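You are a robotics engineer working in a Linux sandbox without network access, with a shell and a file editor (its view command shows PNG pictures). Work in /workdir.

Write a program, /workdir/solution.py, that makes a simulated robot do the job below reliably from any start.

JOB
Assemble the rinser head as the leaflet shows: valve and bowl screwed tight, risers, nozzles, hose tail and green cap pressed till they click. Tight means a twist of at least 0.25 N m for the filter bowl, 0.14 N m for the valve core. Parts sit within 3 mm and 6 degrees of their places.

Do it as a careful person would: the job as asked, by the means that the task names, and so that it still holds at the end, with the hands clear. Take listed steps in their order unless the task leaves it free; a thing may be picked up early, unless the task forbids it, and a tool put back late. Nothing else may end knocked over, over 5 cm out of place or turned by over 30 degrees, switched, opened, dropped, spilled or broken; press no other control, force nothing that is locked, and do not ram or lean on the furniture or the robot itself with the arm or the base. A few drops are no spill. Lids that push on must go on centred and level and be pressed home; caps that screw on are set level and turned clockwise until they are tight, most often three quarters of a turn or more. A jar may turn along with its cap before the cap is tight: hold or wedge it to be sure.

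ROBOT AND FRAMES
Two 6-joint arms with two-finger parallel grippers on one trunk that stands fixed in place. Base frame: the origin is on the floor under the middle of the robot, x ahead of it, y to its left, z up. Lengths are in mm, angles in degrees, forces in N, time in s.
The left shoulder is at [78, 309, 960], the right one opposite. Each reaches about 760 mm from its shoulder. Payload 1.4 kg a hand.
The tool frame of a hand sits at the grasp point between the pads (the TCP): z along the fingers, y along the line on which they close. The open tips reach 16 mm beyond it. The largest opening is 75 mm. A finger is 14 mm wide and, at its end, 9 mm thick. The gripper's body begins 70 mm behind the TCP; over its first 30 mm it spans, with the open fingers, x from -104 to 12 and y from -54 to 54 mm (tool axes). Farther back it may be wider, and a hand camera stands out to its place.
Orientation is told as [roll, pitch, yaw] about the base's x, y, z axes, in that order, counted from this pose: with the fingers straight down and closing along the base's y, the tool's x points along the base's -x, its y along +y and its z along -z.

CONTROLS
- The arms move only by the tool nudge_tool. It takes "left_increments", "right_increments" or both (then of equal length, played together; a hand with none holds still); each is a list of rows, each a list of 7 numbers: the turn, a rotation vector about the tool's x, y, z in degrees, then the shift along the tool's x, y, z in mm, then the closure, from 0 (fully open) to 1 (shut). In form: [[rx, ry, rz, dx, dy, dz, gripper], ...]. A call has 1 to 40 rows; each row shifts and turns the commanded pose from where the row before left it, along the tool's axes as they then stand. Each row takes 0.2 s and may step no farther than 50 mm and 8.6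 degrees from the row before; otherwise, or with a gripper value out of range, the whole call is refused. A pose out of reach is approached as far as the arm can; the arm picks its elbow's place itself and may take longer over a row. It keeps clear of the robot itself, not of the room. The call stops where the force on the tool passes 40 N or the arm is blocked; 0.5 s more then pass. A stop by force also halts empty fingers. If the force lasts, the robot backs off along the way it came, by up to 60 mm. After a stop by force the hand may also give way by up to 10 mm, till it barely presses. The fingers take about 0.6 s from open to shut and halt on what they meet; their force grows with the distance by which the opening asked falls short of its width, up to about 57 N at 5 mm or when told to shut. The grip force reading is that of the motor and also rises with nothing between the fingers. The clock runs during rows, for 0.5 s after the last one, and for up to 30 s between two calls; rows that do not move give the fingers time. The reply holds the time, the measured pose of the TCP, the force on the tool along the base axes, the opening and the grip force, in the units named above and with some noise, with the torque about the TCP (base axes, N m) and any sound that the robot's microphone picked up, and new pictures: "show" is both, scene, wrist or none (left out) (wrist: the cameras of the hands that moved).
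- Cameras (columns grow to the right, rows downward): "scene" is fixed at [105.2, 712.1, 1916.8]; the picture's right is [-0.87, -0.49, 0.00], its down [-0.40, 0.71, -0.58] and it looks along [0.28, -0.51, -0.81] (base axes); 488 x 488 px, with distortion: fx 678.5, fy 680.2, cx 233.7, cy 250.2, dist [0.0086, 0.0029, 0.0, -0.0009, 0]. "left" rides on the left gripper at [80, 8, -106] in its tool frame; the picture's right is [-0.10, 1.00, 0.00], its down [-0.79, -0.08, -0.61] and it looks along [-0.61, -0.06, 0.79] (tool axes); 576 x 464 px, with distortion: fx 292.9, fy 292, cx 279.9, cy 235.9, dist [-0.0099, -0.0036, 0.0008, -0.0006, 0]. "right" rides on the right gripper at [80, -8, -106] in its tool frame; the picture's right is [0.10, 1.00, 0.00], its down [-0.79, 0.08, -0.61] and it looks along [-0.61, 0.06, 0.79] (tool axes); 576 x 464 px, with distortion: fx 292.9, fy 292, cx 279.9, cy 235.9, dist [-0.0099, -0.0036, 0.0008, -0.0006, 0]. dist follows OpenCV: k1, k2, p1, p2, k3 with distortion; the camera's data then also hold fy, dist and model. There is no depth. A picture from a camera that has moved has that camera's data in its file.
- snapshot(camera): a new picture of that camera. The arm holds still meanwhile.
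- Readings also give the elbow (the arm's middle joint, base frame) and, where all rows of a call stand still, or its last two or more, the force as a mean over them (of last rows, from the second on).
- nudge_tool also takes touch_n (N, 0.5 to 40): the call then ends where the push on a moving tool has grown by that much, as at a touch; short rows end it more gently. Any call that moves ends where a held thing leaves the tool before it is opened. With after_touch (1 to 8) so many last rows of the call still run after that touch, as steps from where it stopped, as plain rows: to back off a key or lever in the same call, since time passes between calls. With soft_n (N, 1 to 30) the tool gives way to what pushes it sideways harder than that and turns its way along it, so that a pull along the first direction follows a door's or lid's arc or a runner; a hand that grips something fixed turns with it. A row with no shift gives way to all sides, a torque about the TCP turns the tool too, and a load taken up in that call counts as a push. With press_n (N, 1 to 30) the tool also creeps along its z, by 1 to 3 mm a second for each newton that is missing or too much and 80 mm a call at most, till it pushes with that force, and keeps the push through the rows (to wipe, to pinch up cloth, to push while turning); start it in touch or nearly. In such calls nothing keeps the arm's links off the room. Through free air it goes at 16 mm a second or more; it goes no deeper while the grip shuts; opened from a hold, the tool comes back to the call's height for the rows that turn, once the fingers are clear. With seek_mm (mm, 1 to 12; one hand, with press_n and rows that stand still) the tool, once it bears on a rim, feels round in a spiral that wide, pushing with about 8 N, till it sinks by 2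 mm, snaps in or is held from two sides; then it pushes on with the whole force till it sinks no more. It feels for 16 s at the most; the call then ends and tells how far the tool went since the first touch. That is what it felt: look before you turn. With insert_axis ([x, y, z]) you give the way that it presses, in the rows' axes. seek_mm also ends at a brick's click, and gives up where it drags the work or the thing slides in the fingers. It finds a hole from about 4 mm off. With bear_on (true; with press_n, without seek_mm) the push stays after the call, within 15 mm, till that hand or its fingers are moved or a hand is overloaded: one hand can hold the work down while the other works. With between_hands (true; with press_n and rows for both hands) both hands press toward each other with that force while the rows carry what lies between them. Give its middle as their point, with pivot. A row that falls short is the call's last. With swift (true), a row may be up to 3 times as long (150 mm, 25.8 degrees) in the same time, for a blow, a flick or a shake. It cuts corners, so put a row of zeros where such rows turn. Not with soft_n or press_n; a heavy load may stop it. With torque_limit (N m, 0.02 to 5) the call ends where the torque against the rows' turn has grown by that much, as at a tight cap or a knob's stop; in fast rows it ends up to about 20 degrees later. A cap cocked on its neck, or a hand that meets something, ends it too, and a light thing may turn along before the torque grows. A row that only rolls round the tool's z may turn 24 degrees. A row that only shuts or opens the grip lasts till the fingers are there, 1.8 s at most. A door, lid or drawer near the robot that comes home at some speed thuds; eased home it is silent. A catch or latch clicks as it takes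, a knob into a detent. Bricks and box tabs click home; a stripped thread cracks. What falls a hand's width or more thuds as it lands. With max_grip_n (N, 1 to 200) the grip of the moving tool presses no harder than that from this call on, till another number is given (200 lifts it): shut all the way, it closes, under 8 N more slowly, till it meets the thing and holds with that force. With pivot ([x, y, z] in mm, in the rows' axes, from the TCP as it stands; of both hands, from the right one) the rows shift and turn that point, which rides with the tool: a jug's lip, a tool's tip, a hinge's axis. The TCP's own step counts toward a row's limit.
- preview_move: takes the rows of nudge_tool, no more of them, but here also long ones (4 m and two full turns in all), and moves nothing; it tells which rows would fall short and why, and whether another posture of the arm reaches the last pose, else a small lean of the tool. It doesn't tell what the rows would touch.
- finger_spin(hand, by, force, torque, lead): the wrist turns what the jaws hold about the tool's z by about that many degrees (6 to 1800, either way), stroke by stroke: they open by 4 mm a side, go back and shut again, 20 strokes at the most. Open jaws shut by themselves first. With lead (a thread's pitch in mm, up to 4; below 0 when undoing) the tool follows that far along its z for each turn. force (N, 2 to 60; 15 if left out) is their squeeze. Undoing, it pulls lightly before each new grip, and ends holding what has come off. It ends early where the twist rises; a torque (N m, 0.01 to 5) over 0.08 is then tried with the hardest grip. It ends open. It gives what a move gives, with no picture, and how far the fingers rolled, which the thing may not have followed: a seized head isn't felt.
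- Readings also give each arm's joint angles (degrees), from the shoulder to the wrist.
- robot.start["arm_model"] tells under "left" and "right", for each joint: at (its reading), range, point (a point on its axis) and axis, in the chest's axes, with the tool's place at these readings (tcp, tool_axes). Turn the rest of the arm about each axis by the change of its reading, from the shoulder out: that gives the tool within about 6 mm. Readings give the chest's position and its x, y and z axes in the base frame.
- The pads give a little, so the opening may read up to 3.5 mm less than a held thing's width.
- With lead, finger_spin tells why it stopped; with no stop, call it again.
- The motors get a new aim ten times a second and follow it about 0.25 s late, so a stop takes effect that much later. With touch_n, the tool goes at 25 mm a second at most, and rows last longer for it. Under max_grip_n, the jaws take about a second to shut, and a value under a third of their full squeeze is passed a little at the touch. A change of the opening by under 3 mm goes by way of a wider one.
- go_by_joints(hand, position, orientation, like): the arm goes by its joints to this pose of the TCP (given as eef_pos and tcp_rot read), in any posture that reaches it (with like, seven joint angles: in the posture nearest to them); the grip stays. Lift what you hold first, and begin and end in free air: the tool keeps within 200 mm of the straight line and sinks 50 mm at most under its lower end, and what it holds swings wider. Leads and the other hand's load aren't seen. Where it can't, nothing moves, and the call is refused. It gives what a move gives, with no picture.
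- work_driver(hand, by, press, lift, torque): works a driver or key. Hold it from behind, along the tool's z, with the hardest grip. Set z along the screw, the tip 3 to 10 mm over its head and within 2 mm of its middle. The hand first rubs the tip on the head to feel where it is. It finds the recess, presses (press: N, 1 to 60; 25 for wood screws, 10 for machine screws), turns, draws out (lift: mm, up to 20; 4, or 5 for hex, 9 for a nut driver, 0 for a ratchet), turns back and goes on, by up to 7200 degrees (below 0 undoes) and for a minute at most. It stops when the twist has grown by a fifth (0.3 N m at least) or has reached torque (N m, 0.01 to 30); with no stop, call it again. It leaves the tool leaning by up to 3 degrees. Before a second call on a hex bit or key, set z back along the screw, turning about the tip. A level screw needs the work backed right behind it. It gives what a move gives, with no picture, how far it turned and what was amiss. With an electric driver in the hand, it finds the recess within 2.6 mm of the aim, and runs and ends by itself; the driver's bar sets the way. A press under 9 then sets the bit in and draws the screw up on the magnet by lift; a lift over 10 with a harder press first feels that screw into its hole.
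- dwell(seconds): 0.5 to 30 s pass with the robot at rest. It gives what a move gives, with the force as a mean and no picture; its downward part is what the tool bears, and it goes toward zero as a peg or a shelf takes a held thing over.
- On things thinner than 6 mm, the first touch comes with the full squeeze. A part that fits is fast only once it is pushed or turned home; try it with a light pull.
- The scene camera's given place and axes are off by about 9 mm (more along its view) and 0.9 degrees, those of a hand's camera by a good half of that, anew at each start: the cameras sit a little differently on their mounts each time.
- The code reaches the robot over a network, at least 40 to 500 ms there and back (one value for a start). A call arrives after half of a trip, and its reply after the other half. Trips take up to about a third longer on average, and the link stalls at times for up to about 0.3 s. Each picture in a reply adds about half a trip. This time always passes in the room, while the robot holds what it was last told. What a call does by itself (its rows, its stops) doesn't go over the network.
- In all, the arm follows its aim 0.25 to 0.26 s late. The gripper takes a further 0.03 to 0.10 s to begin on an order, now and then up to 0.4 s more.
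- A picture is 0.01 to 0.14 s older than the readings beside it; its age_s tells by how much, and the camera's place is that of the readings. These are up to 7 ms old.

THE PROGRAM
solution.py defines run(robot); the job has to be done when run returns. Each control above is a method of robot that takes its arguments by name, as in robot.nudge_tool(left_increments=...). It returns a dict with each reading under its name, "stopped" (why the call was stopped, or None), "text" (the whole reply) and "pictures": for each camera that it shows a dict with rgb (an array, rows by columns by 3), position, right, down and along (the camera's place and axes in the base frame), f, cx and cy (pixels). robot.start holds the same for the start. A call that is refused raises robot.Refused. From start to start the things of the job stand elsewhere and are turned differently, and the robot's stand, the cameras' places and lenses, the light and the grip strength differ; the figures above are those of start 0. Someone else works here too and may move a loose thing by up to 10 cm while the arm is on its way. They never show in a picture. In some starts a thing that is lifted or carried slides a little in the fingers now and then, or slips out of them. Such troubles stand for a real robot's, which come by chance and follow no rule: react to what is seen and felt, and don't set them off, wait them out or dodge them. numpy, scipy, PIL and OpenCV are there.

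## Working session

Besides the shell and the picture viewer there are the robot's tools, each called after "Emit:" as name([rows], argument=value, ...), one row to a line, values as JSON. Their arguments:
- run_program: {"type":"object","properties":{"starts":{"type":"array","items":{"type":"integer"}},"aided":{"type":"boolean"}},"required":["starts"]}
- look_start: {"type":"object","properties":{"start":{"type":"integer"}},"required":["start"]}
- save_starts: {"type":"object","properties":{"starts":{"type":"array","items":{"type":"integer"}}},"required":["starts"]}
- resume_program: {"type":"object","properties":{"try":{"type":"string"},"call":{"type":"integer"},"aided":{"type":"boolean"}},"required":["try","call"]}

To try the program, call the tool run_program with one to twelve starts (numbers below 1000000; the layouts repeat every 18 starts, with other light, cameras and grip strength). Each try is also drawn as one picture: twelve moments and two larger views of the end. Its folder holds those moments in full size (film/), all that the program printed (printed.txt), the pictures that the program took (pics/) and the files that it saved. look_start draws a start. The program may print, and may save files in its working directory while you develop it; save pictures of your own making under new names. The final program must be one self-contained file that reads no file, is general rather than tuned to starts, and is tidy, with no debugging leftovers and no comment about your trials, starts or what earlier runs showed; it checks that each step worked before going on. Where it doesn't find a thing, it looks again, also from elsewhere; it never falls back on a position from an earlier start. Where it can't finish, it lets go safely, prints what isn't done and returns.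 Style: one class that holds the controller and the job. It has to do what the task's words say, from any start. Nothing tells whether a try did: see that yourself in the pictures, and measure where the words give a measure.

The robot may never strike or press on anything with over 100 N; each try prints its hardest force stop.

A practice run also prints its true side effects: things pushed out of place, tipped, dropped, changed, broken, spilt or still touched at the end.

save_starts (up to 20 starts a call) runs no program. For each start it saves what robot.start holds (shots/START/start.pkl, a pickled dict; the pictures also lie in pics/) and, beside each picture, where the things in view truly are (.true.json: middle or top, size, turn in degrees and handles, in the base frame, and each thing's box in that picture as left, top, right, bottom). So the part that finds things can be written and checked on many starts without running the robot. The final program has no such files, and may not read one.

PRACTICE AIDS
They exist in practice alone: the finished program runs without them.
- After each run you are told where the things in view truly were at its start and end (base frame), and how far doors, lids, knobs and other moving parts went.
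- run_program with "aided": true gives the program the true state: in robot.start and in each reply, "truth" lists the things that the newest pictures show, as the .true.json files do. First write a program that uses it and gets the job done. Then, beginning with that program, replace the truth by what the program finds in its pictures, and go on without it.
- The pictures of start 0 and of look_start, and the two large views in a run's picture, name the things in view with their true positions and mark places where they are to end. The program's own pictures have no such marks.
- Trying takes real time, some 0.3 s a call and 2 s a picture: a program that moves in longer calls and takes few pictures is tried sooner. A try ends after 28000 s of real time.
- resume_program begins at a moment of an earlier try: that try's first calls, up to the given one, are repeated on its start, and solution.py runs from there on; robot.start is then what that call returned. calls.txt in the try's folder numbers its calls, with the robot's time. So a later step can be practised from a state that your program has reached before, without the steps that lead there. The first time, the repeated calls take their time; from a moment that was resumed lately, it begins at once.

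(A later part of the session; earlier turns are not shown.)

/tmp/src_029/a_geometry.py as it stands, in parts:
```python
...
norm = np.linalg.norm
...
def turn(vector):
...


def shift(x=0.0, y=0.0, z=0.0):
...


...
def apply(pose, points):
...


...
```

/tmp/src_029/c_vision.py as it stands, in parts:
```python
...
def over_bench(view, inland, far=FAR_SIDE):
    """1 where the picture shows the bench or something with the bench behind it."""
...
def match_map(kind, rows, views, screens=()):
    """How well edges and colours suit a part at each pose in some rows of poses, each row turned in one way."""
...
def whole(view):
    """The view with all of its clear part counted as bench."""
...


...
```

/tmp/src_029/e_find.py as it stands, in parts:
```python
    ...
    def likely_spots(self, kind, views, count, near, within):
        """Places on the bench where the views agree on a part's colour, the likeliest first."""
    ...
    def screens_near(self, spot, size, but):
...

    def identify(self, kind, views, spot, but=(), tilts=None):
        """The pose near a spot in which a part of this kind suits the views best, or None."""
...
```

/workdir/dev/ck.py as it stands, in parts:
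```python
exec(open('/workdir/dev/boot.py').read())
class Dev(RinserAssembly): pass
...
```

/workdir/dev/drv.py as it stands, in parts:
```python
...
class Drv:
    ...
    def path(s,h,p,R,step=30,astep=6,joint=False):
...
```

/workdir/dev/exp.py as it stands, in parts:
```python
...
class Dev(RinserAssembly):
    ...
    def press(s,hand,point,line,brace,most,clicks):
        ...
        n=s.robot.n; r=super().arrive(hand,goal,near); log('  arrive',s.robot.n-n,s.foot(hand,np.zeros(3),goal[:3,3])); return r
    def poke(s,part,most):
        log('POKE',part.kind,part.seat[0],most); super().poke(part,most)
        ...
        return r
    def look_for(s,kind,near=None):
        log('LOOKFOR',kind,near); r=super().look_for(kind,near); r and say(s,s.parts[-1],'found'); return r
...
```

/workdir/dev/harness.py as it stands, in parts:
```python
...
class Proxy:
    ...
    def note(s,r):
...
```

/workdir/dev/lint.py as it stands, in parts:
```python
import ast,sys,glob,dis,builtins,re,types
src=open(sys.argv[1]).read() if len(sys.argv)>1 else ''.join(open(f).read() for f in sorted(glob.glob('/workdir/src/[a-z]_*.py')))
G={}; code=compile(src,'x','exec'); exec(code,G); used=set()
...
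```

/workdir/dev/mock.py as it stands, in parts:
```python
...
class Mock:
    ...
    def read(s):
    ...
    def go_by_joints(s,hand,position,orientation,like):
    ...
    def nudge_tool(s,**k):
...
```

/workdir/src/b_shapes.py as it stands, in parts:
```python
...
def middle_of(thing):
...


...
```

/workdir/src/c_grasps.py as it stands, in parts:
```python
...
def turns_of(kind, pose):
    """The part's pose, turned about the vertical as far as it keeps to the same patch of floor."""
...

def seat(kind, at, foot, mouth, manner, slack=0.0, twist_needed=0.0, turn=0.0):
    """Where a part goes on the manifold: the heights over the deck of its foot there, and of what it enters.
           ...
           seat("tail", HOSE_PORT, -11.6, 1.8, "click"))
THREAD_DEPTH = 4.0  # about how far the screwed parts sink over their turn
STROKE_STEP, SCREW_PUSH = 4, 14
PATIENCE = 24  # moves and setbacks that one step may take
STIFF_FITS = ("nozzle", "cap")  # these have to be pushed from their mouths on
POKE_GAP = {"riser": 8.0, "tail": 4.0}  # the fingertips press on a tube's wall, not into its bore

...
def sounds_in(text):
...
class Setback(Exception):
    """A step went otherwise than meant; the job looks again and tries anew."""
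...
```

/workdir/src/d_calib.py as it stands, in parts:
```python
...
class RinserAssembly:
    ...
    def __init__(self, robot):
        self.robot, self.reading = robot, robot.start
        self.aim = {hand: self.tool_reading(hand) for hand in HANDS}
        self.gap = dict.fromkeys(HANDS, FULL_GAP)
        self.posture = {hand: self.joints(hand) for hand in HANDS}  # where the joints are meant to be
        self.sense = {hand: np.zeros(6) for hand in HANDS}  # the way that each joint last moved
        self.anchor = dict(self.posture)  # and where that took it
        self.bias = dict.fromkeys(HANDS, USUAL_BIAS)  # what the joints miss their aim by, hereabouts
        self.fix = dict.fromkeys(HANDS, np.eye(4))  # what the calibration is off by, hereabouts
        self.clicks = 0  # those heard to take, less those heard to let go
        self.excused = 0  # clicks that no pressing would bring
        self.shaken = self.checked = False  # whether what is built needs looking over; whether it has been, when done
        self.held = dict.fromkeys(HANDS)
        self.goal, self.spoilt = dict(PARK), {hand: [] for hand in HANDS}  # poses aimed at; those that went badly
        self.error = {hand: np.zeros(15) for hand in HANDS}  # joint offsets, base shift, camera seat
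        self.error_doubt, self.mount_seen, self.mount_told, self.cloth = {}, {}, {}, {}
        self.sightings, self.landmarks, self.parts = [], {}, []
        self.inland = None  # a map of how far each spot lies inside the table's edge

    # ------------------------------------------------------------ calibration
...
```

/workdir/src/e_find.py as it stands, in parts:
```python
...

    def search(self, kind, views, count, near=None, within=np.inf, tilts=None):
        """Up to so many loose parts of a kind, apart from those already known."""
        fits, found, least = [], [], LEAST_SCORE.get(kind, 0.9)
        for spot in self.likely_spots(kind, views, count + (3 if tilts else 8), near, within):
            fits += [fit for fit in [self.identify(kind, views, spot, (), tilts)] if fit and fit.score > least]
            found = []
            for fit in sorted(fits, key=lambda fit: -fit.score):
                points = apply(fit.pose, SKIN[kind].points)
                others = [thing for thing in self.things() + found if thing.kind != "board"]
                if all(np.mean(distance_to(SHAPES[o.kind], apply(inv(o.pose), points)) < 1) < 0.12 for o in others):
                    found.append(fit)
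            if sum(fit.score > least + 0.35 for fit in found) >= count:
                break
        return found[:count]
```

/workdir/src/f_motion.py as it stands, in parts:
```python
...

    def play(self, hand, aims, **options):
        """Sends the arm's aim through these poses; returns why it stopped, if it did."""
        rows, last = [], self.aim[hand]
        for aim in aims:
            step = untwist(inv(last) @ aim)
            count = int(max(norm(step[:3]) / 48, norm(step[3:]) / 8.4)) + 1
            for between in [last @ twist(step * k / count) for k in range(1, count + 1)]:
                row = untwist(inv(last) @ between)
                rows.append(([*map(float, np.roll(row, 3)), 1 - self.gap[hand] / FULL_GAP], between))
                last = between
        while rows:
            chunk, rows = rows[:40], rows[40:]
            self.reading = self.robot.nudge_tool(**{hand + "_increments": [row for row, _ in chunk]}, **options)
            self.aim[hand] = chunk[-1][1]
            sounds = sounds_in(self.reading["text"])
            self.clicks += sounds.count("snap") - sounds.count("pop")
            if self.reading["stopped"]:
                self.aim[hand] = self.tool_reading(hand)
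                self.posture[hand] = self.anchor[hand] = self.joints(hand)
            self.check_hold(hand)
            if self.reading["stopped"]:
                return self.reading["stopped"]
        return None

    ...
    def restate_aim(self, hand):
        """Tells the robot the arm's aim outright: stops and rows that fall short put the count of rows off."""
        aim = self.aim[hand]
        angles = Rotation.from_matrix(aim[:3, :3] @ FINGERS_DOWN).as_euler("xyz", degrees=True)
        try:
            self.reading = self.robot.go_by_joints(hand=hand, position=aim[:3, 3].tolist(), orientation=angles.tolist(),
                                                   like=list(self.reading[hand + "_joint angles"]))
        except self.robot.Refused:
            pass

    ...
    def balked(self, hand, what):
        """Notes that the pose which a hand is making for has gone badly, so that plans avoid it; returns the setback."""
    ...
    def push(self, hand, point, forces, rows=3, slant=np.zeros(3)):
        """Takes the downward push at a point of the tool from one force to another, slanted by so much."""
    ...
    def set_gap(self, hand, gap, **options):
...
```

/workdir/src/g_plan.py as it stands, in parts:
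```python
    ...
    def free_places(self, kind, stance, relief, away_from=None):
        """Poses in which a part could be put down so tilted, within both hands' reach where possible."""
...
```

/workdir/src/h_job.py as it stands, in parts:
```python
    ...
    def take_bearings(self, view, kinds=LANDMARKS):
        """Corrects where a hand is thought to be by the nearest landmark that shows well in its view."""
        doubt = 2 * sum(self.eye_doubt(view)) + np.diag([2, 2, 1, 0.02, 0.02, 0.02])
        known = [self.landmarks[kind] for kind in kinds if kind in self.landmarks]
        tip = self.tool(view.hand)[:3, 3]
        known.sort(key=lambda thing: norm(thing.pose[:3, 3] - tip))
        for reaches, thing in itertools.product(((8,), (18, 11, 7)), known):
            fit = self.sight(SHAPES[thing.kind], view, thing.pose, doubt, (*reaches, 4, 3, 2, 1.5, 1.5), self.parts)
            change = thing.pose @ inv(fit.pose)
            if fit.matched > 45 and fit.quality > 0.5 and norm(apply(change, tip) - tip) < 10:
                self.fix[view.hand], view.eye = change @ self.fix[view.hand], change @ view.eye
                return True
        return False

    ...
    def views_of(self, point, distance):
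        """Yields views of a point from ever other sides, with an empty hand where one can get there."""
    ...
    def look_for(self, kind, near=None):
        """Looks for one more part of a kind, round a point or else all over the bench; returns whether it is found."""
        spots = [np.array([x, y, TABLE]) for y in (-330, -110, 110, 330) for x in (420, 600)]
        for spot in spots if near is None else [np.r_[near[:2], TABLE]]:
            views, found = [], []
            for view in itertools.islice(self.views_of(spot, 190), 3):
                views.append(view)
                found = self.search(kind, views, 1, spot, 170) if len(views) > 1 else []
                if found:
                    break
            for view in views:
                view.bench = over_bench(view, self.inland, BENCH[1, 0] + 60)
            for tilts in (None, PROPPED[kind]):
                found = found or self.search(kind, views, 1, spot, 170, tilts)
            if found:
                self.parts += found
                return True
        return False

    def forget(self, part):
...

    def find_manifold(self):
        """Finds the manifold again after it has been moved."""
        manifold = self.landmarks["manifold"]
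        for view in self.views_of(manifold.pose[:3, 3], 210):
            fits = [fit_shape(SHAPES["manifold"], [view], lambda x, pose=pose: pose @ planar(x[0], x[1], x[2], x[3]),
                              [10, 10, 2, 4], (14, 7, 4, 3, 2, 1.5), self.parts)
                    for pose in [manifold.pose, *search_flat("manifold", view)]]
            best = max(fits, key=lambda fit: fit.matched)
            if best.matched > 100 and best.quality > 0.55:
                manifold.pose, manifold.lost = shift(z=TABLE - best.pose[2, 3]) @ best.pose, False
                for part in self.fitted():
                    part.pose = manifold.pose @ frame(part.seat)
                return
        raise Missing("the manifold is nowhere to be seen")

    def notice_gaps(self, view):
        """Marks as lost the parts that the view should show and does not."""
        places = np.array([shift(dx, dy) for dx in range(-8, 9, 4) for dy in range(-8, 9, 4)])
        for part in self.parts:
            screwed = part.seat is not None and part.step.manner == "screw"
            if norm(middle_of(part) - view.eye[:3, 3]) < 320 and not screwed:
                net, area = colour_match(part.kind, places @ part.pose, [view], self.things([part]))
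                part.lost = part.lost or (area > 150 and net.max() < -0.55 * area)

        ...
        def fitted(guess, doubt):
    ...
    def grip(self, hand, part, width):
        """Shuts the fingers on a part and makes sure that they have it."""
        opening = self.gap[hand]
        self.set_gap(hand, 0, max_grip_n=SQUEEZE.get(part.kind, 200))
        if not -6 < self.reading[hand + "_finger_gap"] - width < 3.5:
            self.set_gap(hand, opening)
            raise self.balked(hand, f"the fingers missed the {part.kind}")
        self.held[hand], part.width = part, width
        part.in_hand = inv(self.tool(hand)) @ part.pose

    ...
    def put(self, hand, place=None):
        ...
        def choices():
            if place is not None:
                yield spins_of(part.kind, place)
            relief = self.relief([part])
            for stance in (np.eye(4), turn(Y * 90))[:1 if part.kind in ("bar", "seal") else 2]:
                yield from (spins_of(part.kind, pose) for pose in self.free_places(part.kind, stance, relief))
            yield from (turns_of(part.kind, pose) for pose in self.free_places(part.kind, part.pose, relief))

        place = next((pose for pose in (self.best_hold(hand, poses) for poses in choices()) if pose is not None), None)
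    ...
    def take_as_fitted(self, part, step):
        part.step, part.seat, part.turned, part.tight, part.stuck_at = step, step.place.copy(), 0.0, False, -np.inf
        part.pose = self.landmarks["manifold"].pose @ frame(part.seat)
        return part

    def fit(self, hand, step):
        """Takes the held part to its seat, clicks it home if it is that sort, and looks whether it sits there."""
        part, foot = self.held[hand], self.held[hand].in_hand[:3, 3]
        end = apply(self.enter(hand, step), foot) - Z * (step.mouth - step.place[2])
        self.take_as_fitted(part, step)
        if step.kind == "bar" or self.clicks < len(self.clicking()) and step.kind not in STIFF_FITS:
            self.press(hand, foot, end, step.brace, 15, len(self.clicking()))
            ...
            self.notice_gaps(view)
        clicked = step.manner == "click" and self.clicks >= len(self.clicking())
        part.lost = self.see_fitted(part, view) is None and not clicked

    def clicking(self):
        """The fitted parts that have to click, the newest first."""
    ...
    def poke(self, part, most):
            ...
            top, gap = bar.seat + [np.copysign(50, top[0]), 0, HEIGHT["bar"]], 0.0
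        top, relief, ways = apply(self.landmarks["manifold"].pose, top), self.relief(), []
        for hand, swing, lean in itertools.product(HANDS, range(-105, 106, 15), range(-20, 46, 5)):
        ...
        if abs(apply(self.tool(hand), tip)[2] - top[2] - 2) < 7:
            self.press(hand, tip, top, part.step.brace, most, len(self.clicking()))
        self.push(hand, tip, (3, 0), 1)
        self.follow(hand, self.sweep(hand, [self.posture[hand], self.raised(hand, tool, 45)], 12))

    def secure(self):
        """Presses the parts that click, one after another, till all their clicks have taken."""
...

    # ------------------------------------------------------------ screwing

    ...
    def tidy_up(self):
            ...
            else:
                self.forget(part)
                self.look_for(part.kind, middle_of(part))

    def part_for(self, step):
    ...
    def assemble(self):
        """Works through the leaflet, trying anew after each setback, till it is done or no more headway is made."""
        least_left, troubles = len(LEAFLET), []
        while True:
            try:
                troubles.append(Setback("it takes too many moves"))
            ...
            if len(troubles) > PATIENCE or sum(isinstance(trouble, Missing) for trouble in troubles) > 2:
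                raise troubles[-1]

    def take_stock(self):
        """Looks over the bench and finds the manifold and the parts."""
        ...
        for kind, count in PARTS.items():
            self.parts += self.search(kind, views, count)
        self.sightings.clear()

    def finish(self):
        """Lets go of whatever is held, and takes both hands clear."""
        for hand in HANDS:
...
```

```bash
cd /workdir; export OMP_NUM_THREADS=1 OPENBLAS_NUM_THREADS=1; cp -r src /tmp/src_032; cat dev/ed.py; cat > /tmp/e1.py <<'E'
import sys; sys.path.insert(0,'/workdir/dev')
def sub(f,a,b):
    p='/workdir/src/'+f+'.py'; s=open(p).read(); assert s.count(a)==1,(f,a,s.count(a)); open(p,'w').write(s.replace(a,b))
def between(f,a,b,new):
    p='/workdir/src/'+f+'.py'; s=open(p).read(); i=s.index(a); j=s.index(b,i); open(p,'w').write(s[:i]+new+s[j:])

# bearings
sub('h_job','''            if fit.matched > 45 and fit.quality > 0.5 and norm(apply(change, tip) - tip) < 10:
''','''            good = fit.matched > 24 and fit.quality > np.interp(fit.matched, (25, 50), (0.62, 0.44))
            if good and norm(apply(change, tip) - tip) < 10:
''')
# covered parts
sub('h_job','''        for part in self.parts:
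            screwed = part.seat is not None and part.step.manner == "screw"
            if norm(middle_of(part) - view.eye[:3, 3]) < 320 and not screwed:
''','''        hidden = [COVERS.get(part.kind, ()) for part in self.fitted()]
        for part in self.parts:
            plain = part.seat is None or part.step.manner != "screw" and not any(part.kind in kinds for kinds in hidden)
            if plain and norm(middle_of(part) - view.eye[:3, 3]) < 320:
''')
sub('c_grasps','''THREAD_DEPTH = 4.0''','''COVERS = {"bar": ("riser",), "bowl": ("seal", "cartridge")}  # what each of these hides once it is fitted
THREAD_DEPTH = 4.0''')
sub('c_grasps','''PATIENCE = 24  # moves and setbacks that one step may take
''','''PATIENCE = 24  # moves and setbacks that one step may take
TIME_LIMIT = 4500  # s
''')
# search
between('e_find','    def search(','            found = []\n','''    def credit(self, fit):
        """By how much a sighting of a part is better than it has to be.

        It is less where such a part has been sought in vain, and for white at the foot of the leaflet's stand.
        """
        middle = middle_of(fit)
        misled = sum(old.kind == fit.kind and norm(middle_of(old) - middle) < 45 for old in self.forgotten)
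        astray = max(middle[0] - FAR_SIDE + 30, 0) / 30 if KEY_COLOUR[fit.kind] == "white" else 0
        return fit.score - LEAST_SCORE.get(fit.kind, 0.9) - 0.4 * misled - astray

    def search(self, kind, views, count, near=None, within=np.inf, tilts=None, lenience=0.0):
        """Up to so many loose parts of a kind, apart from those already known."""
        fits, found, least = [], [], LEAST_SCORE.get(kind, 0.9) - lenience
        for spot in self.likely_spots(kind, views, count + (3 if tilts else 8), near, within):
            fits += [fit for fit in [self.identify(kind, views, spot, (), tilts)] if fit and fit.score > least]
''')
sub('e_find','sorted(fits, key=lambda fit: -fit.score)','sorted(fits, key=self.credit, reverse=True)')
sub('e_find','sum(fit.score > least + 0.35 for fit in found)','sum(self.credit(fit) > 0.35 for fit in found)')
sub('d_calib','''        self.sightings, self.landmarks, self.parts = [], {}, []
''','''        self.sightings, self.landmarks, self.parts = [], {}, []
        self.forgotten = []  # parts that turned out not to be where they were thought to be
''')
sub('d_calib','''        self.clicks = 0  # those heard to take, less those heard to let go
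''','''        self.clicks = self.pops = 0  # clicks heard to take and still holding; those heard to let go
''')
between('h_job','    def look_for(','    def find_manifold(','''    def look_round(self, kind, spot):
        """A part of a kind, not yet known, that close views show round a spot: in a list, or none."""
        views = []
        for view in itertools.islice(self.views_of(spot, 190), 3):
            views.append(view)
            found = self.search(kind, views, 1, spot, 170) if len(views) > 1 else []
            if found and self.credit(found[0]) > 0:
                return found
        for view in views:
            view.bench = over_bench(view, self.inland, BENCH[1, 0] + 60)
        return self.search(kind, views, 1, spot, 170) or self.search(kind, views, 1, spot, 170, PROPPED[kind])

    def look_for(self, kind):
        """Looks over the bench for one more part of a kind, till it shows plainly; returns whether it is found."""
        found = []
        for y, x in itertools.product((-110, 110, 330, -330), (420, 600)):
            if not any(self.credit(part) > 0.3 for part in found):
                found += self.look_round(kind, np.array([x, y, TABLE]))
        self.parts += sorted(found, key=self.credit)[-1:]
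        return bool(found)

    def look_again(self, part):
        """Forgets where a part was, and looks for it round there."""
        self.parts = [other for other in self.parts if other is not part]
        found = self.look_round(part.kind, np.r_[middle_of(part)[:2], TABLE])
        self.parts += [other for other in found if self.credit(other) > 0]
        self.forgotten.append(part)

''')
sub('h_job','''                self.forget(part)
                self.look_for(part.kind, middle_of(part))
''','''                self.look_again(part)
''')
sub('h_job','''            self.parts += self.search(kind, views, count)
''','''            self.parts += self.search(kind, views, count)
        for kind, count in PARTS.items():
            lacking = count - sum(part.kind == kind for part in self.parts)
            self.parts += self.search(kind, views, lacking, lenience=0.25) if lacking else []
''')
sub('h_job','''            self.set_gap(hand, opening)
            raise self.balked(hand, f"the fingers missed the {part.kind}")''','''            self.set_gap(hand, opening)
            part.lost = True
            raise self.balked(hand, f"the fingers missed the {part.kind}")''')
# hearing, refusals
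between('f_motion','            self.reading = self.robot.nudge_tool(','            if self.reading["stopped"]:\n                self.aim','''            try:
                self.note(self.robot.nudge_tool(**{hand + "_increments": [row for row, _ in chunk]}, **options))
            except self.robot.Refused as refusal:
                raise Setback(f"a move was refused ({refusal})") from refusal
            self.aim[hand] = chunk[-1][1]
''')
sub('f_motion','''    def play(self, hand, aims''','''    def note(self, reading):
        """Takes in the robot's reply, and counts the clicks in it."""
        self.reading, sounds = reading, sounds_in(reading["text"])
        self.clicks += sounds.count("snap") - sounds.count("pop")
        self.pops += sounds.count("pop")

    def play(self, hand, aims''')
between('f_motion','            self.reading = self.robot.go_by_joints','        except self.robot.Refused:\n            pass','''            self.note(self.robot.go_by_joints(hand=hand, position=aim[:3, 3].tolist(), orientation=angles.tolist(),
                                              like=list(self.reading[hand + "_joint angles"])))
''')
# pokes
between('h_job','    def poke(','        top, relief, ways = apply','''    def poke(self, top, most, gap=0.0, brace=0.0):
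        """Presses with the fingertips on a point of what is built, each time from another side if there is one."""
''')
sub('h_job','''            self.press(hand, tip, top, part.step.brace, most, len(self.clicking()))
        self.push(hand, tip, (3, 0), 1)
''','''            self.press(hand, tip, top, brace, most, len(self.clicking()))
        self.spoilt[hand].append(tool)
        self.push(hand, tip, (3, 0), 1)
''')
between('h_job','    def secure(','    # ------------------------------------------------------------ screwing','''    def pokes(self):
        """Yields ways to press the parts that click, beginning with those that were fitted last.

        A hard push tends to lever the risers out of their clicks; a light one on the bar's middle brings them back.
        """
        parts, pops = self.clicking(), None
        fresh = [part for part in parts if not part.secured]
        bars = [part.seat + Z * HEIGHT["bar"] for part in self.fitted() if part.kind == "bar"]
        for most, group in ((19, fresh), (26, fresh), (19, parts), (29, parts)):
            for part in group:
                if bars and part.kind == "riser":
                    yield bars[0] + X * np.copysign(50, part.seat[0]), most
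                else:
                    yield part.seat + Z * HEIGHT[part.kind], most, POKE_GAP.get(part.kind, 0.0), part.step.brace
                if bars and pops != self.pops:
                    pops = self.pops
                    yield bars[0], 14

    def secure(self):
        """Presses the parts that click, one after another, till all their clicks have taken."""
        parts = self.clicking()
        for way in self.pokes():
            if self.clicks + self.excused >= len(parts):
                break
            self.poke(*way)
        self.excused = max(len(parts) - self.clicks, 0)
        for part in parts:
            part.secured = True

    def flatten(self, seal, view):
        """Presses the seal down where it hangs on the rim of the neck; returns the last view of it."""
        sides = [turn(Z * side) for side in range(0, 360, 30)]
        lies = [np.eye(4), *(side @ shift(-1.5, 0, 6.7) @ turn(-Y * 17) for side in sides)]
        places = np.array([shift(dx, dy) for dx in (-1.5, 0, 1.5) for dy in (-1.5, 0, 1.5)])
        for _ in range(3):
            flat, *hanging = match_map("seal", [places @ seal.pose @ lie for lie in lies], [whole(view)],
                                       self.screens_near(middle_of(seal), 30, [seal])).max(1)
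            if max(hanging) < max(flat + 0.06, 0.7):
                break
            self.poke(seal.seat + apply(sides[np.argmax(hanging)], np.array([19.5, 0, 14])), 8)
            view = next(self.views_of(middle_of(seal), 80), view)
        return view

''')
sub('h_job','''        part.step, part.seat, part.turned, part.tight, part.stuck_at = step, step.place.copy(), 0.0, False, -np.inf
''','''        part.step, part.seat, part.secured = step, step.place.copy(), False
        part.turned, part.tight, part.stuck_at = 0.0, False, -np.inf
''')
sub('h_job','''        clicked = step.manner == "click" and self.clicks >= len(self.clicking())
''','''        if step.kind == "seal":
            view = self.flatten(part, view)
        clicked = step.manner == "click" and self.clicks >= len(self.clicking())
''')
# let go, time limit
sub('h_job','''            yield from (turns_of(part.kind, pose) for pose in self.free_places(part.kind, part.pose, relief))
''','''            for drop, pose in itertools.product((0, 8, 20), self.free_places(part.kind, part.pose, relief)):
                yield shift(z=drop) @ turns_of(part.kind, pose)
''')
sub('h_job','''        least_left, troubles = len(LEAFLET), []
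        while True:
''','''        least_left, troubles = len(LEAFLET), []
        while self.reading["time_s"] < TIME_LIMIT:
''')
sub('h_job','''                raise troubles[-1]
''','''                raise troubles[-1]
        raise Setback("the time is up")
''')
E
python3 /tmp/e1.py; python3 dev/lint.py; sed -n 1,150p src/a_geometry.py
```

```text
import os; os.chdir('/workdir')
def sub(f,a,b):
    f=f if '/' in f else next('src/'+x for x in sorted(os.listdir('src')) if x.startswith(f))
    s=open(f).read(); assert s.count(a)==1,(f,s.count(a),a); open(f,'w').write(s.replace(a,b))
def between(f,a,b,new):
    f=f if '/' in f else next('src/'+x for x in sorted(os.listdir('src')) if x.startswith(f))
    s=open(f).read(); i=s.index(a); j=s.index(b,i+1) if b else len(s); open(f,'w').write(s[:i]+new+s[j:])
unused globals []
undefined attrs set() unused {'work'}
long [(219, 122), (294, 122), (557, 122), (857, 121), (1227, 122), (1378, 121), (1415, 121), (1493, 131), (1495, 124), (1592, 121), (1926, 122)] lines 2391
import itertools
import re
from types import SimpleNamespace as Record

import cv2
import numpy as np
from scipy.optimize import least_squares
from scipy.spatial.transform import Rotation

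# ---------------------------------------------------------------- frames (4 x 4, mm and degrees)

X, Y, Z = np.eye(3)
HANDS = ("left", "right")
FINGERS_DOWN = np.diag([-1.0, 1.0, -1.0])
inv = np.linalg.inv
norm = np.linalg.norm


def unit(v):
    v = np.asarray(v, float)
    return v / np.maximum(norm(v, axis=-1, keepdims=True), 1e-9)


def frame(place=(0, 0, 0), axes=np.eye(3)):
    pose = np.eye(4)
    pose[:3, :3], pose[:3, 3] = axes, place
    return pose


def turn(vector):
    return frame(axes=cv2.Rodrigues(np.radians(np.array(vector, float)))[0])


def shift(x=0.0, y=0.0, z=0.0):
    return frame((x, y, z))


def twist(step):
    """The frame shifted by step[:3] and turned by the rotation vector step[3:]."""
    return frame(step[:3]) @ turn(step[3:])


def untwist(pose):
    return np.r_[pose[:3, 3], Rotation.from_matrix(pose[:3, :3]).as_rotvec(degrees=True)]


def planar(x, y, z, yaw):
    return shift(x, y, z) @ turn(Z * yaw)


def apply(pose, points):
    return np.asarray(points, float) @ pose[:3, :3].T + pose[:3, 3]


def heading(v):
    return np.degrees(np.arctan2(v[1], v[0]))


def angle_between(a, b):
    return np.degrees(np.arccos(np.clip(unit(a) @ unit(b), -1, 1)))


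def ring(count):
    a = np.arange(count) * 2 * np.pi / count
    return np.c_[np.cos(a), np.sin(a), np.zeros(count)]


# ---------------------------------------------------------------- the arms

SIDE = {"left": -1, "right": 1}
SHOULDER = {hand: np.array([60.0, -300.0 * SIDE[hand], 960.0]) for hand in HANDS}
UPPER_ARM, FOREARM, ELBOW_STEP, WRIST_LINK, SHOULDER_STEP = 264.0, 245.0, 60.0, 74.0, 20.0
WRIST_TO_TCP = np.array([44.4, 0.0, 166.2])
JOINT_LOW = np.array([-148.0, -88, 30, -88, 2, -118])
JOINT_HIGH = np.array([173.0, 118, 175, 88, 178, 118])
JOINT_LAG = np.array([0.25, 0.75, 0.55, 0.37, 0.43, 0.4])  # how far friction keeps a joint from its aim
CREEP_SHARE = np.array([1, 1, 0.6, 0.6, 0.95, 1])  # how much of that is made up for at first, in small moves
BACKLASH = np.array([0.16, 0.06, 0.02, 0.01, 0.03, 0.05])
USUAL_BIAS = np.array([0, -0.2, 0, 0, 0, 0])
STIFFNESS = np.array([80, 80, 80, 10, 10, 10]) * 1000 * np.radians(1) ** 2  # N mm of work per square degree
JOINT_PLAY = np.array([0.1, 0.1, 0.05, 0.1, 0.18, 0.1])  # what is left unknown of a joint's angle


def forward(hand, q):
    side = SIDE[hand]
    pitch = np.radians(np.cumsum(q[1:4]))
    sin, cos = np.sin(pitch), np.cos(pitch)
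    out = SHOULDER_STEP + UPPER_ARM * sin[0] + FOREARM * sin[1] - ELBOW_STEP * cos[1] + WRIST_LINK * sin[2]
    up = UPPER_ARM * cos[0] + FOREARM * cos[1] + ELBOW_STEP * sin[1] + WRIST_LINK * cos[2]
    wrist = planar(*SHOULDER[hand], side * q[0]) @ shift(out, 0, up) @ turn(Y * sum(q[1:4]))
    return wrist @ turn(X * side * (q[4] - 90)) @ turn(Z * side * q[5]) @ frame(WRIST_TO_TCP)


def inverse(hand, pose):
    """Joint angles for one pose or a stack of poses; NaN where out of reach."""
    side, axes = SIDE[hand], pose[..., :3, :3]
    wrist = pose[..., :3, 3] - SHOULDER[hand] - axes @ WRIST_TO_TCP
    swing = np.arctan2(wrist[..., 1], wrist[..., 0])
    sin, cos = np.sin(swing)[..., None], np.cos(swing)[..., None]
    ahead = cos * axes[..., 0, :] + sin * axes[..., 1, :]
    aside = cos * axes[..., 1, :] - sin * axes[..., 0, :]
    pitch = np.arctan2(ahead[..., 2], axes[..., 2, 2]) % (2 * np.pi)
    out = np.hypot(wrist[..., 0], wrist[..., 1]) - SHOULDER_STEP - WRIST_LINK * np.sin(pitch)
    up = wrist[..., 2] - WRIST_LINK * np.cos(pitch)
    lower = np.hypot(FOREARM, ELBOW_STEP)
    stretch = (out ** 2 + up ** 2 - UPPER_ARM ** 2 - lower ** 2) / (2 * UPPER_ARM * lower)
    bend = np.arccos(np.where(np.abs(stretch) <= 1, stretch, np.nan))
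    shoulder = np.arctan2(out, up) - np.arctan2(lower * np.sin(bend), UPPER_ARM + lower * np.cos(bend))
    elbow = bend + np.arctan2(ELBOW_STEP, FOREARM)
    yaw = np.pi / 2 - side * np.arcsin(np.clip(aside[..., 2], -1, 1))
    roll = side * np.arctan2(aside[..., 0], aside[..., 1])
    return np.degrees(np.stack([side * swing, shoulder, elbow, pitch - shoulder - elbow, yaw, roll], -1))


def joint_margin(q):
    return np.nan_to_num(np.minimum(q - JOINT_LOW, JOINT_HIGH - q).min(-1), nan=-99.0)


def tool_pose(place, azimuth, lean=0.0, roll=0.0):
    """The fingers point down, their tips leaning toward the azimuth; the camera is behind them at roll 0."""
    return planar(*place, azimuth) @ turn(-Y * lean) @ frame(axes=FINGERS_DOWN) @ turn(Z * roll)


def slopes_of(function, count, step=0.01):
    """The value of a vector function at zero, and its derivatives there."""
    value = function(np.zeros(count))
    return value, np.stack([function(step * way) - value for way in np.eye(count)], 1) / step


def bent(q, lag):
    """The links' angles for the motors' angles q, which trail their aim by lag: sag under gravity, and backlash."""
    r, sag = np.radians(q), np.zeros(np.shape(q))
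    sag[..., 1], sag[..., 2] = 0.59 * np.sin(r[..., 1]) - 0.49, 0.44
    sag[..., 3] = 0.92 * np.sin(r[..., 1:4].sum(-1)) - 0.14 * np.cos(r[..., 5]) - 0.27
    sag[..., 4] = 0.61 * np.cos(r[..., 4]) + 0.17 * np.sin(r[..., 5])
    return q + sag - BACKLASH * np.tanh(2 * np.nan_to_num(lag) / JOINT_LAG)


def true_forward(hand, q, error):
    """The tool's pose for an arm whose error holds six joint offsets and a shift of its base."""
    return frame(error[6:9]) @ forward(hand, q + error[:6])


def error_prior(hand):
    """Information on an arm's error: it turns the tool by degrees, but shifts it by little."""
    q = inverse(hand, tool_pose(SHOULDER[hand] + [320, 0, -40], 0))
    slopes = slopes_of(lambda error: true_forward(hand, q, error)[:3, 3], 9)[1]
    return slopes.T @ slopes / 2.0 ** 2 + np.diag(np.array([0.7, 0.35, 0.25, 2.8, 2.5, 2.5, 14, 4, 1.2]) ** -2)
```

```bash
cd /workdir; export OMP_NUM_THREADS=1 OPENBLAS_NUM_THREADS=1; awk '/CHECKPOINT step 5/,/CHECKPOINT step 6/' runs/032_start29/log.txt | grep -v "bearings True\|arrive\|heard" | cut -c1-130 | head -70; echo; awk '/CHECKPOINT step 5/,/CHECKPOINT step 6/' runs/032_start28/log.txt | grep "MOVE\|SETB\|track\|False" | cut -c1-130 | head -50
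```

```text
CHECKPOINT step 5 call 310
MOVE cap left to [558.  68. 749.] -15 > -15 cost 16 t 545.4
  ## track cap err [-0.1 -1.   0.7] tilt 0.0/0 yaw -121.0  [ 0.2 -0.4 -0.9] same
  ## held cap err [ 0.9 -1.7 -0. ] tilt 0.3/0 yaw -121.0  d [-0.6 -0.2  0.3 -0.1] q 0.77 s 1.73
  ## held cap err [ 1.8 -4.9  0.4] tilt 0.6/1 yaw -162.0  d [ 0.1  0.1 -0.1 -0.2] q 0.70 s 1.66
  bearings False [0. 0. 0.]
MOVE nozzle right to [463.  51. 758.] -25 > 18 cost 77 t 585.8
  ## track nozzle err [-0.7  0.7  0.5] tilt 122.0/123 yaw 173.0 [139.9  22.3 -26.1] [0.  1.3 0.3] same
LOOKOVER
MOVE nozzle right to [463.  51. 758.] -19 > 18 cost 80 t 636.6
  lookout 12 56
  ## track nozzle err [-0.6  1.8  0.6] tilt 122.0/123 yaw 173.0 [139.9  22.3 -26.1] [0.1 1.1 0.1] same
LOOKOVER
MOVE nozzle right to [463.  51. 758.] -19 > 18 cost 87 t 684.6
  lookout 12 56
  ## track nozzle err [-0.5  1.8  0.5] tilt 122.0/123 yaw 173.0 [139.9  22.3 -26.1] [ 0.1 -0.  -0.1] same
  ## held nozzle err [ 0.2  2.1 -0.9] tilt 119.3/121 yaw 173.0 [137.   24.5   4.9] d [ 0.5  0.  -0.   0.1] q 0.57 s 1.22
  ## held nozzle err [-1.1  0.7 -1.3] tilt 90.2/92 yaw 46.0  d [-0.3 -0.   0.  -0.2] q 0.71 s 1.02
MOVE nozzle left to [466.  60. 758.] 10 > 0 cost 47 t 744.9
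  ## track nozzle err [-1.8 -1.1 -0.2] tilt 88.2/90 yaw 46.0  [-3.7 -1.9 -0.3] OTHER
MOVE nozzle right to [559. -75. 749.] -30 > -30 cost 22 t 759.2
  ## track nozzle err [ 2.5 -2.9  0.4] tilt 88.2/90 yaw 46.0  [ 4.3 -1.8  0.6] same
  ## held nozzle err [ 1.9 -3.9 -3. ] tilt 87.1/89 yaw 46.0  d [ 1.5 -0.5  2.2 -0.5] q 0.64 s 1.46
  ## held nozzle err [-1.8 -4.5  2.5] tilt 82.1/90 yaw 164.0 [  31.  -130.5    5.9] d [-8.1  0.  -1.7  7.3] q 0.59 s 0.90
MOVE nozzle right to [466.  60. 758.] -21 > -23 cost 46 t 809.0
  ## track nozzle err [-0.   0.1  0.1] tilt 90.0/90 yaw 164.0 [  29.9 -131.4  -28.1] [ 2.1  8.2 -0.1] OTHER
MOVE nozzle right to [466.  60. 758.] -23 > -23 cost 46 t 815.8
  ## track nozzle err [-0.4 -0.1  0.1] tilt 90.0/90 yaw 164.0 [  29.9 -131.4  -28.1] [-0.4 -0.2  0. ] same
  ## held nozzle err [ 0.6  0.5 -0.1] tilt 89.1/89 yaw 164.0 [  30.  -130.4    4.9] d [-0.3  0.2 -0.4  0.1] q 0.90 s 1.65
  ## held nozzle err [-0.9  2.6  1.2] tilt 90.3/91 yaw 89.0  d [-0.1  0.   0.2 -0.2] q 0.80 s 1.52
MOVE nozzle right to [412.  89. 766.] -45 > 45 cost 35 t 857.1
  lookout 12 57
  ## track nozzle err [-1.4 -1.9 -0.7] tilt 90.0/90 yaw 102.0 [162.4 -43.4 -19.1] [  1.1 -12.7  -0.8] OTHER
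MOVE nozzle left to [445.  51. 758.] 0 > -10 cost 58 t 862.6
  ## track nozzle err [-1.5 -1.6 -1.6] tilt 86.9/90 yaw 102.0 [162.4 -43.4 -19.1] [-0.1  0.3 -0.9] OTHER
MOVE nozzle right to [412.  89. 766.] -42 > 45 cost 40 t 878.8
  lookout 12 57
  ## track nozzle err [ 0.2 -1.2 -2.3] tilt 87.9/90 yaw 102.0 [162.4 -43.4 -19.1] [ 1.6  0.4 -0.7] same
  ## held nozzle err [ 1.6 -4.1 -1.7] tilt 86.8/89 yaw 100.0  d [ 0.1  0.1 -0.4 -0.1] q 0.69 s 1.30
  ## held nozzle err [-2.5  3.5 -0.8] tilt 0.4/1 yaw -170.0  d [-0.  -0.   0.  -0.2] q 0.70 s 1.51
MOVE nozzle left final 0 > 0 cost 8 t 935.5
  ## track nozzle err [-6.  -5.6 -1.4] tilt 0.0/0 yaw -170.0  [-2.9 -0.7 -0.5] same
  ## held nozzle err [-6.  -5.1 -0.2] tilt 0.2/0 yaw -171.0  d [ 0.4 -0.2  0.   0.2] q 0.76 s 1.61
  ## held nozzle err [-3.6 -5.8  3.8] tilt 0.5/1 yaw 59.0 [30.  42.  84.9] d [-0.1  0.   0.2 -0.4] q 0.79 s 1.42
  seat [0.1 1.  1.3]
  ## held nozzle err [ 0.2  1.3 -0. ] tilt 0.4/1 yaw 60.0 [22.4 47.6 74.9] d [ 0.  -0.  -0.1  0.2] q 0.80 s 1.46
  seat [-0.   1.1  1.5]
  TRY nozzle True n 2 [0.6 0.6 3.9] [1.2 0.7 -0.2] low 4:[0.1 -2. -0.3] press 18.0 [-0.6 1.8 -2.8] clicks 5
  ## FITTED nozzle err [ 0.5  0.7 -0.3] tilt 0.0/0 yaw 60.0 [24.3 46.4 53.9] rise 1.9 clicks 5
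CHECKPOINT step 6 call 565

MOVE nozzle left to [412. -10. 791.] -45 > -45 cost 117 t 962.3
  ## track nozzle err [ 0.2 -1.  -0.6] tilt 180.0/180 yaw -106.0  [-0.1 -1.5 -0.4] same
MOVE nozzle left to [442.  -4. 758.] 45 > -45 cost 95 t 1032.0
  ## track nozzle err [ 0.   0.1 -1.3] tilt 180.0/180 yaw -179.0  [ 1.1  1.2 -0.4] same
SETBACK the left hand's fingers met something | advance pick arrive arrive t 1069.5
MOVE nozzle left to [442.  -4. 758.] 45 > -45 cost 98 t 1069.5
  ## track nozzle err [ 0.2 -0.  -1.4] tilt 180.0/180 yaw -179.0  [ 0.2 -0.1 -0.1] same
MOVE nozzle right to [445. -13. 758.] -8 > -12 cost 65 t 1132.6
  ## track nozzle err [ 1.6  1.8 -0.5] tilt 90.0/90 yaw -94.0  [ 2.4  8.4 -0.6] OTHER
MOVE nozzle right to [445. -13. 758.] -8 > -12 cost 65 t 1148.1
  ## track nozzle err [ 1.9  1.3 -0.6] tilt 90.0/90 yaw -94.0  [ 0.3 -0.4 -0.1] same
  bearings False [0. 0. 0.]
MOVE nozzle left to [466.  -4. 758.] -15 > -15 cost 52 t 1190.4
  ## track nozzle err [ 0.2 -6.6 -0.3] tilt 90.0/90 yaw -45.0  [  1.9 -12.4  -0.4] OTHER
MOVE nozzle left to [466.  -4. 758.] -15 > -15 cost 52 t 1205.8
  ## track nozzle err [ 0.1 -6.6 -0.5] tilt 90.0/90 yaw -45.0  [-0.1 -0.  -0.2] same
MOVE nozzle left to [412.  40. 766.] -45 > 45 cost 40 t 1249.1
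  ## track nozzle err [-0.3 -6.1  0.5] tilt 90.0/90 yaw 90.0  [2.8 1.6 0.4] same
MOVE nozzle right final 0 > 0 cost 8 t 1298.8
  bearings False [0. 0. 0.]
  ## track nozzle err [-2.2  6.6 -0.5] tilt 0.0/0 yaw -89.0  [-3.3 12.2  0.4] OTHER
MOVE nozzle right final -0 > 0 cost 8 t 1313.2
  bearings False [0. 0. 0.]
  ## track nozzle err [-2.8  6.4 -0.6] tilt 0.0/0 yaw -89.0  [-0.5 -0.1 -0.1] same
  TRY nozzle False n 2 [-0.5 -0.1 4.2] [-0.3 -0.8 -2.3] low 4:[-0. -0. -0.5] press 18.0 [-0.4 -0.7 5.1] clicks 5
```

```bash
cd /workdir; export OMP_NUM_THREADS=1 OPENBLAS_NUM_THREADS=1; awk 'length>120{print FILENAME":"FNR": "$0}' src/*.py; cat dev/lint.py; head -c 1500 dev/mock.py; cat src/a_palette.py | cut -c1-130 | head -12
```

```text
src/b_shapes.py:41:     "bar": [block("blue", (195.4, 25.4, 25.4), (0, 0, 0.3)), *(drum("navy", 26, 26, 5.35, 0, (x, 0)) for x in BAR_HOLES)],
src/b_shapes.py:116:             yield end + size * spokes, np.cross(Z, spokes), solid.middle - end - (2 * size - radius - solid.bore) * spokes
src/c_grasps.py:171:                                                (LEAST_SPARE, ~tips, 9, 4, -0.5), (9, HAND[:, 4] * ~tips != 0, 6, 5, -99)):
src/c_vision.py:281:         cv2.fillConvexPoly(mask, cv2.convexHull(np.round(np.clip(pixels, -2e3, 4e3) * 8).astype(np.int32)), 255, shift=3)
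src/e_find.py:86:             rows = [places @ turn(Z * yaw) @ frame(-middle) @ pose for yaw in ((0,) if pose[2, 2] > 0.99 else (-9, 0, 9))]
src/f_motion.py:91:         """Notes that the pose which a hand is making for has gone badly, so that plans avoid it; returns the setback."""
src/f_motion.py:128:         """Takes the joints to be where they are meant to be, with nothing learnt; returns an aim that leaves them so."""
src/f_motion.py:206:             stations = [self.raised(hand, start, max(level - start[2, 3], 0)), self.raised(hand, goal, max(level - goal[2, 3], 0))]
src/f_motion.py:208:             room = room_on(relief, np.array([self.pose_at(hand, q) for q in self.sweep(hand, stations, 15)]), points, needs)
src/g_plan.py:49:         places = [self.rested(kind, self.landmarks["board"].pose @ shift(x, -78) @ stance) for x in (-100, -50, 50, 100)]
src/h_job.py:225:         self.arrive(hand, shift(z=-BITE.get(part.kind, 0)) @ goal, np.array(GRASP_LEEWAY.get(part.kind, (2.2, 2.5, 3.5))))
import ast,sys,glob,dis,builtins,re,types
src=open(sys.argv[1]).read() if len(sys.argv)>1 else ''.join(open(f).read() for f in sorted(glob.glob('/workdir/src/[a-z]_*.py')))
G={}; code=compile(src,'x','exec'); exec(code,G); used=set()
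def walk(c):
    for i in dis.get_instructions(c):
        if i.opname in('LOAD_GLOBAL','LOAD_NAME'):
            used.add(i.argval)
            if i.opname=='LOAD_GLOBAL' and i.argval not in G and not hasattr(builtins,i.argval): print('undefined',i.argval,c.co_name)
    for k in c.co_consts:
        if isinstance(k,types.CodeType): walk(k)
walk(code); print('unused globals',[n for n in G if n not in used and n not in('run','__builtins__','__doc__')])
T=ast.parse(src); A=[n for n in ast.walk(T) if isinstance(n,ast.Attribute) and isinstance(n.value,ast.Name) and n.value.id=='self']
st={n.attr for n in A if isinstance(n.ctx,ast.Store)}|set(vars(G['RinserAssembly'])); ld={n.attr for n in A if isinstance(n.ctx,ast.Load)}
print('undefined attrs',ld-st,'unused',{a for a in st-ld if a[0]!='_'})
for f in ast.walk(T):
    if isinstance(f,ast.FunctionDef):
        N=[n for n in ast.walk(f) if isinstance(n,ast.Name)]; u=({n.id for n in N if isinstance(n.ctx,ast.Store)}|{a.arg for a in f.args.args})-{n.id for n in N if isinstance(n.ctx,ast.Load)}-{'_','self'}
        if u: print('unused local',f.name,u)
import inspect
for n in ast.walk(T):
    if isinstance(n,ast.Call) and not any(isinstance(a,ast.Starred) for a in n.args) and all(k.arg for k in n.keywords):
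        f=n.func; fn=G.get(f.id) if isinstance(f,ast.Name) else getattr(G['RinserAssembly'],f.attr,None) if isinstance(f,ast.Attribute) and isinstance(f.value,ast.Name) and f.value.id=='self' else None
        if isinstance(fn,types.FunctionType) and fn.__code__.co_filename=='x':
            try: inspect.signature(fn).bind(*[0]*(len(n.args)+isinstance(f,ast.Attribute)),**{k.arg:0 for k in n.keywords})
            except TypeError as e: print('bad call',fn.__name__,n.lineno,e)
print('long',[(i+1,len(l)) for i,l in enumerate(src.split('\n')) if len(l)>120],'lines',src.count('\n'))
"smoke test of motion experiments: python3 dev/mock.py (kinematic arm with deadband and tolerant IK)"
import os; os.makedirs('/tmp/mock_start3',exist_ok=True); os.chdir('/tmp/mock_start3'); open('log.txt','w')
exec(open('/workdir/dev/harness.py').read())
class Mock:
    class Refused(Exception): pass
    def __init__(s):
        s.q={h:inverse(h,PARK[h]) for h in HANDS}; s.t=dict(s.q); s.aim=dict(PARK); s.time=0; s.start=s.read()
    def read(s):
        r=dict(time_s=s.time,stopped=None,text='')
        for h in HANDS:
            T=forward(h,s.q[h]); r.update({h+'_eef_pos':T[:3,3],h+'_tcp_rot':Rotation.from_matrix(T[:3,:3]@FINGERS_DOWN).as_euler('xyz',degrees=True),h+'_ft_force':np.zeros(3),h+'_wrist_torque':np.zeros(3),h+'_finger_gap':30,h+'_finger_force':0,h+'_joint angles':np.insert(s.q[h],2,0)})
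        return r
    def go_by_joints(s,hand,position,orientation,like):
        h=hand; s.aim[h]=frame(position,Rotation.from_euler('xyz',orientation,degrees=True).as_matrix()@FINGERS_DOWN); s.t[h]=inverse(h,s.aim[h])
        s.q[h]=np.clip(s.q[h],s.t[h]-JOINT_LAG*1.1,s.t[h]+JOINT_LAG*.9); return s.read()
    def nudge_tool(s,**k):
        for h in HANDS:
            for row in k.get(h+'_increments',[]):
                assert norm(row[:3])<=8.6 and norm(row[3:6])<=50
                st=np.roll(row[:6],3)
                for f in (.5,1):
                    A=s.aim[h]@twist(st*f)
                    for _ in range(30):
                        e,Jm=slopes_of(lambda c:untwist(inv# Colours as bell curves over (log red/green, log blue/green, log brightness), each relative to the table cloth:
# name, weight, middle, and the upper triangle of the matrix that scales the curve to unit width.
PALETTE = [
    ("cloth", 0.22, (-0.027, -0.153, 0.152), (17.0, 12.1, 1.5, 5.5, 0.7, 1.3)),
    ("cloth", 7.78, (0.002, 0.000, 0.001), (63.9, -16.9, 1.2, 57.1, 0.7, 8.1)),
    ("wood", 0.33, (0.140, -0.468, -0.031), (43.1, 15.3, 1.3, 10.3, -1.9, 2.8)),
    ("wood", 3.67, (0.089, -0.414, 0.629), (41.6, 20.0, 1.8, 19.9, -3.2, 7.1)),
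    ("grey", 0.21, (-0.113, -0.049, -0.163), (42.7, 16.3, -0.5, 29.4, 0.0, 4.2)),
    ("grey", 1.79, (-0.129, -0.038, 0.551), (75.4, -1.9, 0.4, 77.9, -0.2, 8.9)),
    ("blue", 0.82, (-0.583, 0.396, 0.307), (19.0, 34.7, 3.0, 23.5, 2.6, 6.4)),
    ("blue", 0.18, (-0.379, 0.285, -0.016), (15.5, 17.4, 0.8, 8.9, 1.6, 2.4)),
    ("brass", 0.35, (0.262, -1.404, -0.506), (17.7, 3.2, -1.9, 3.2, -2.3, 3.4)),
```

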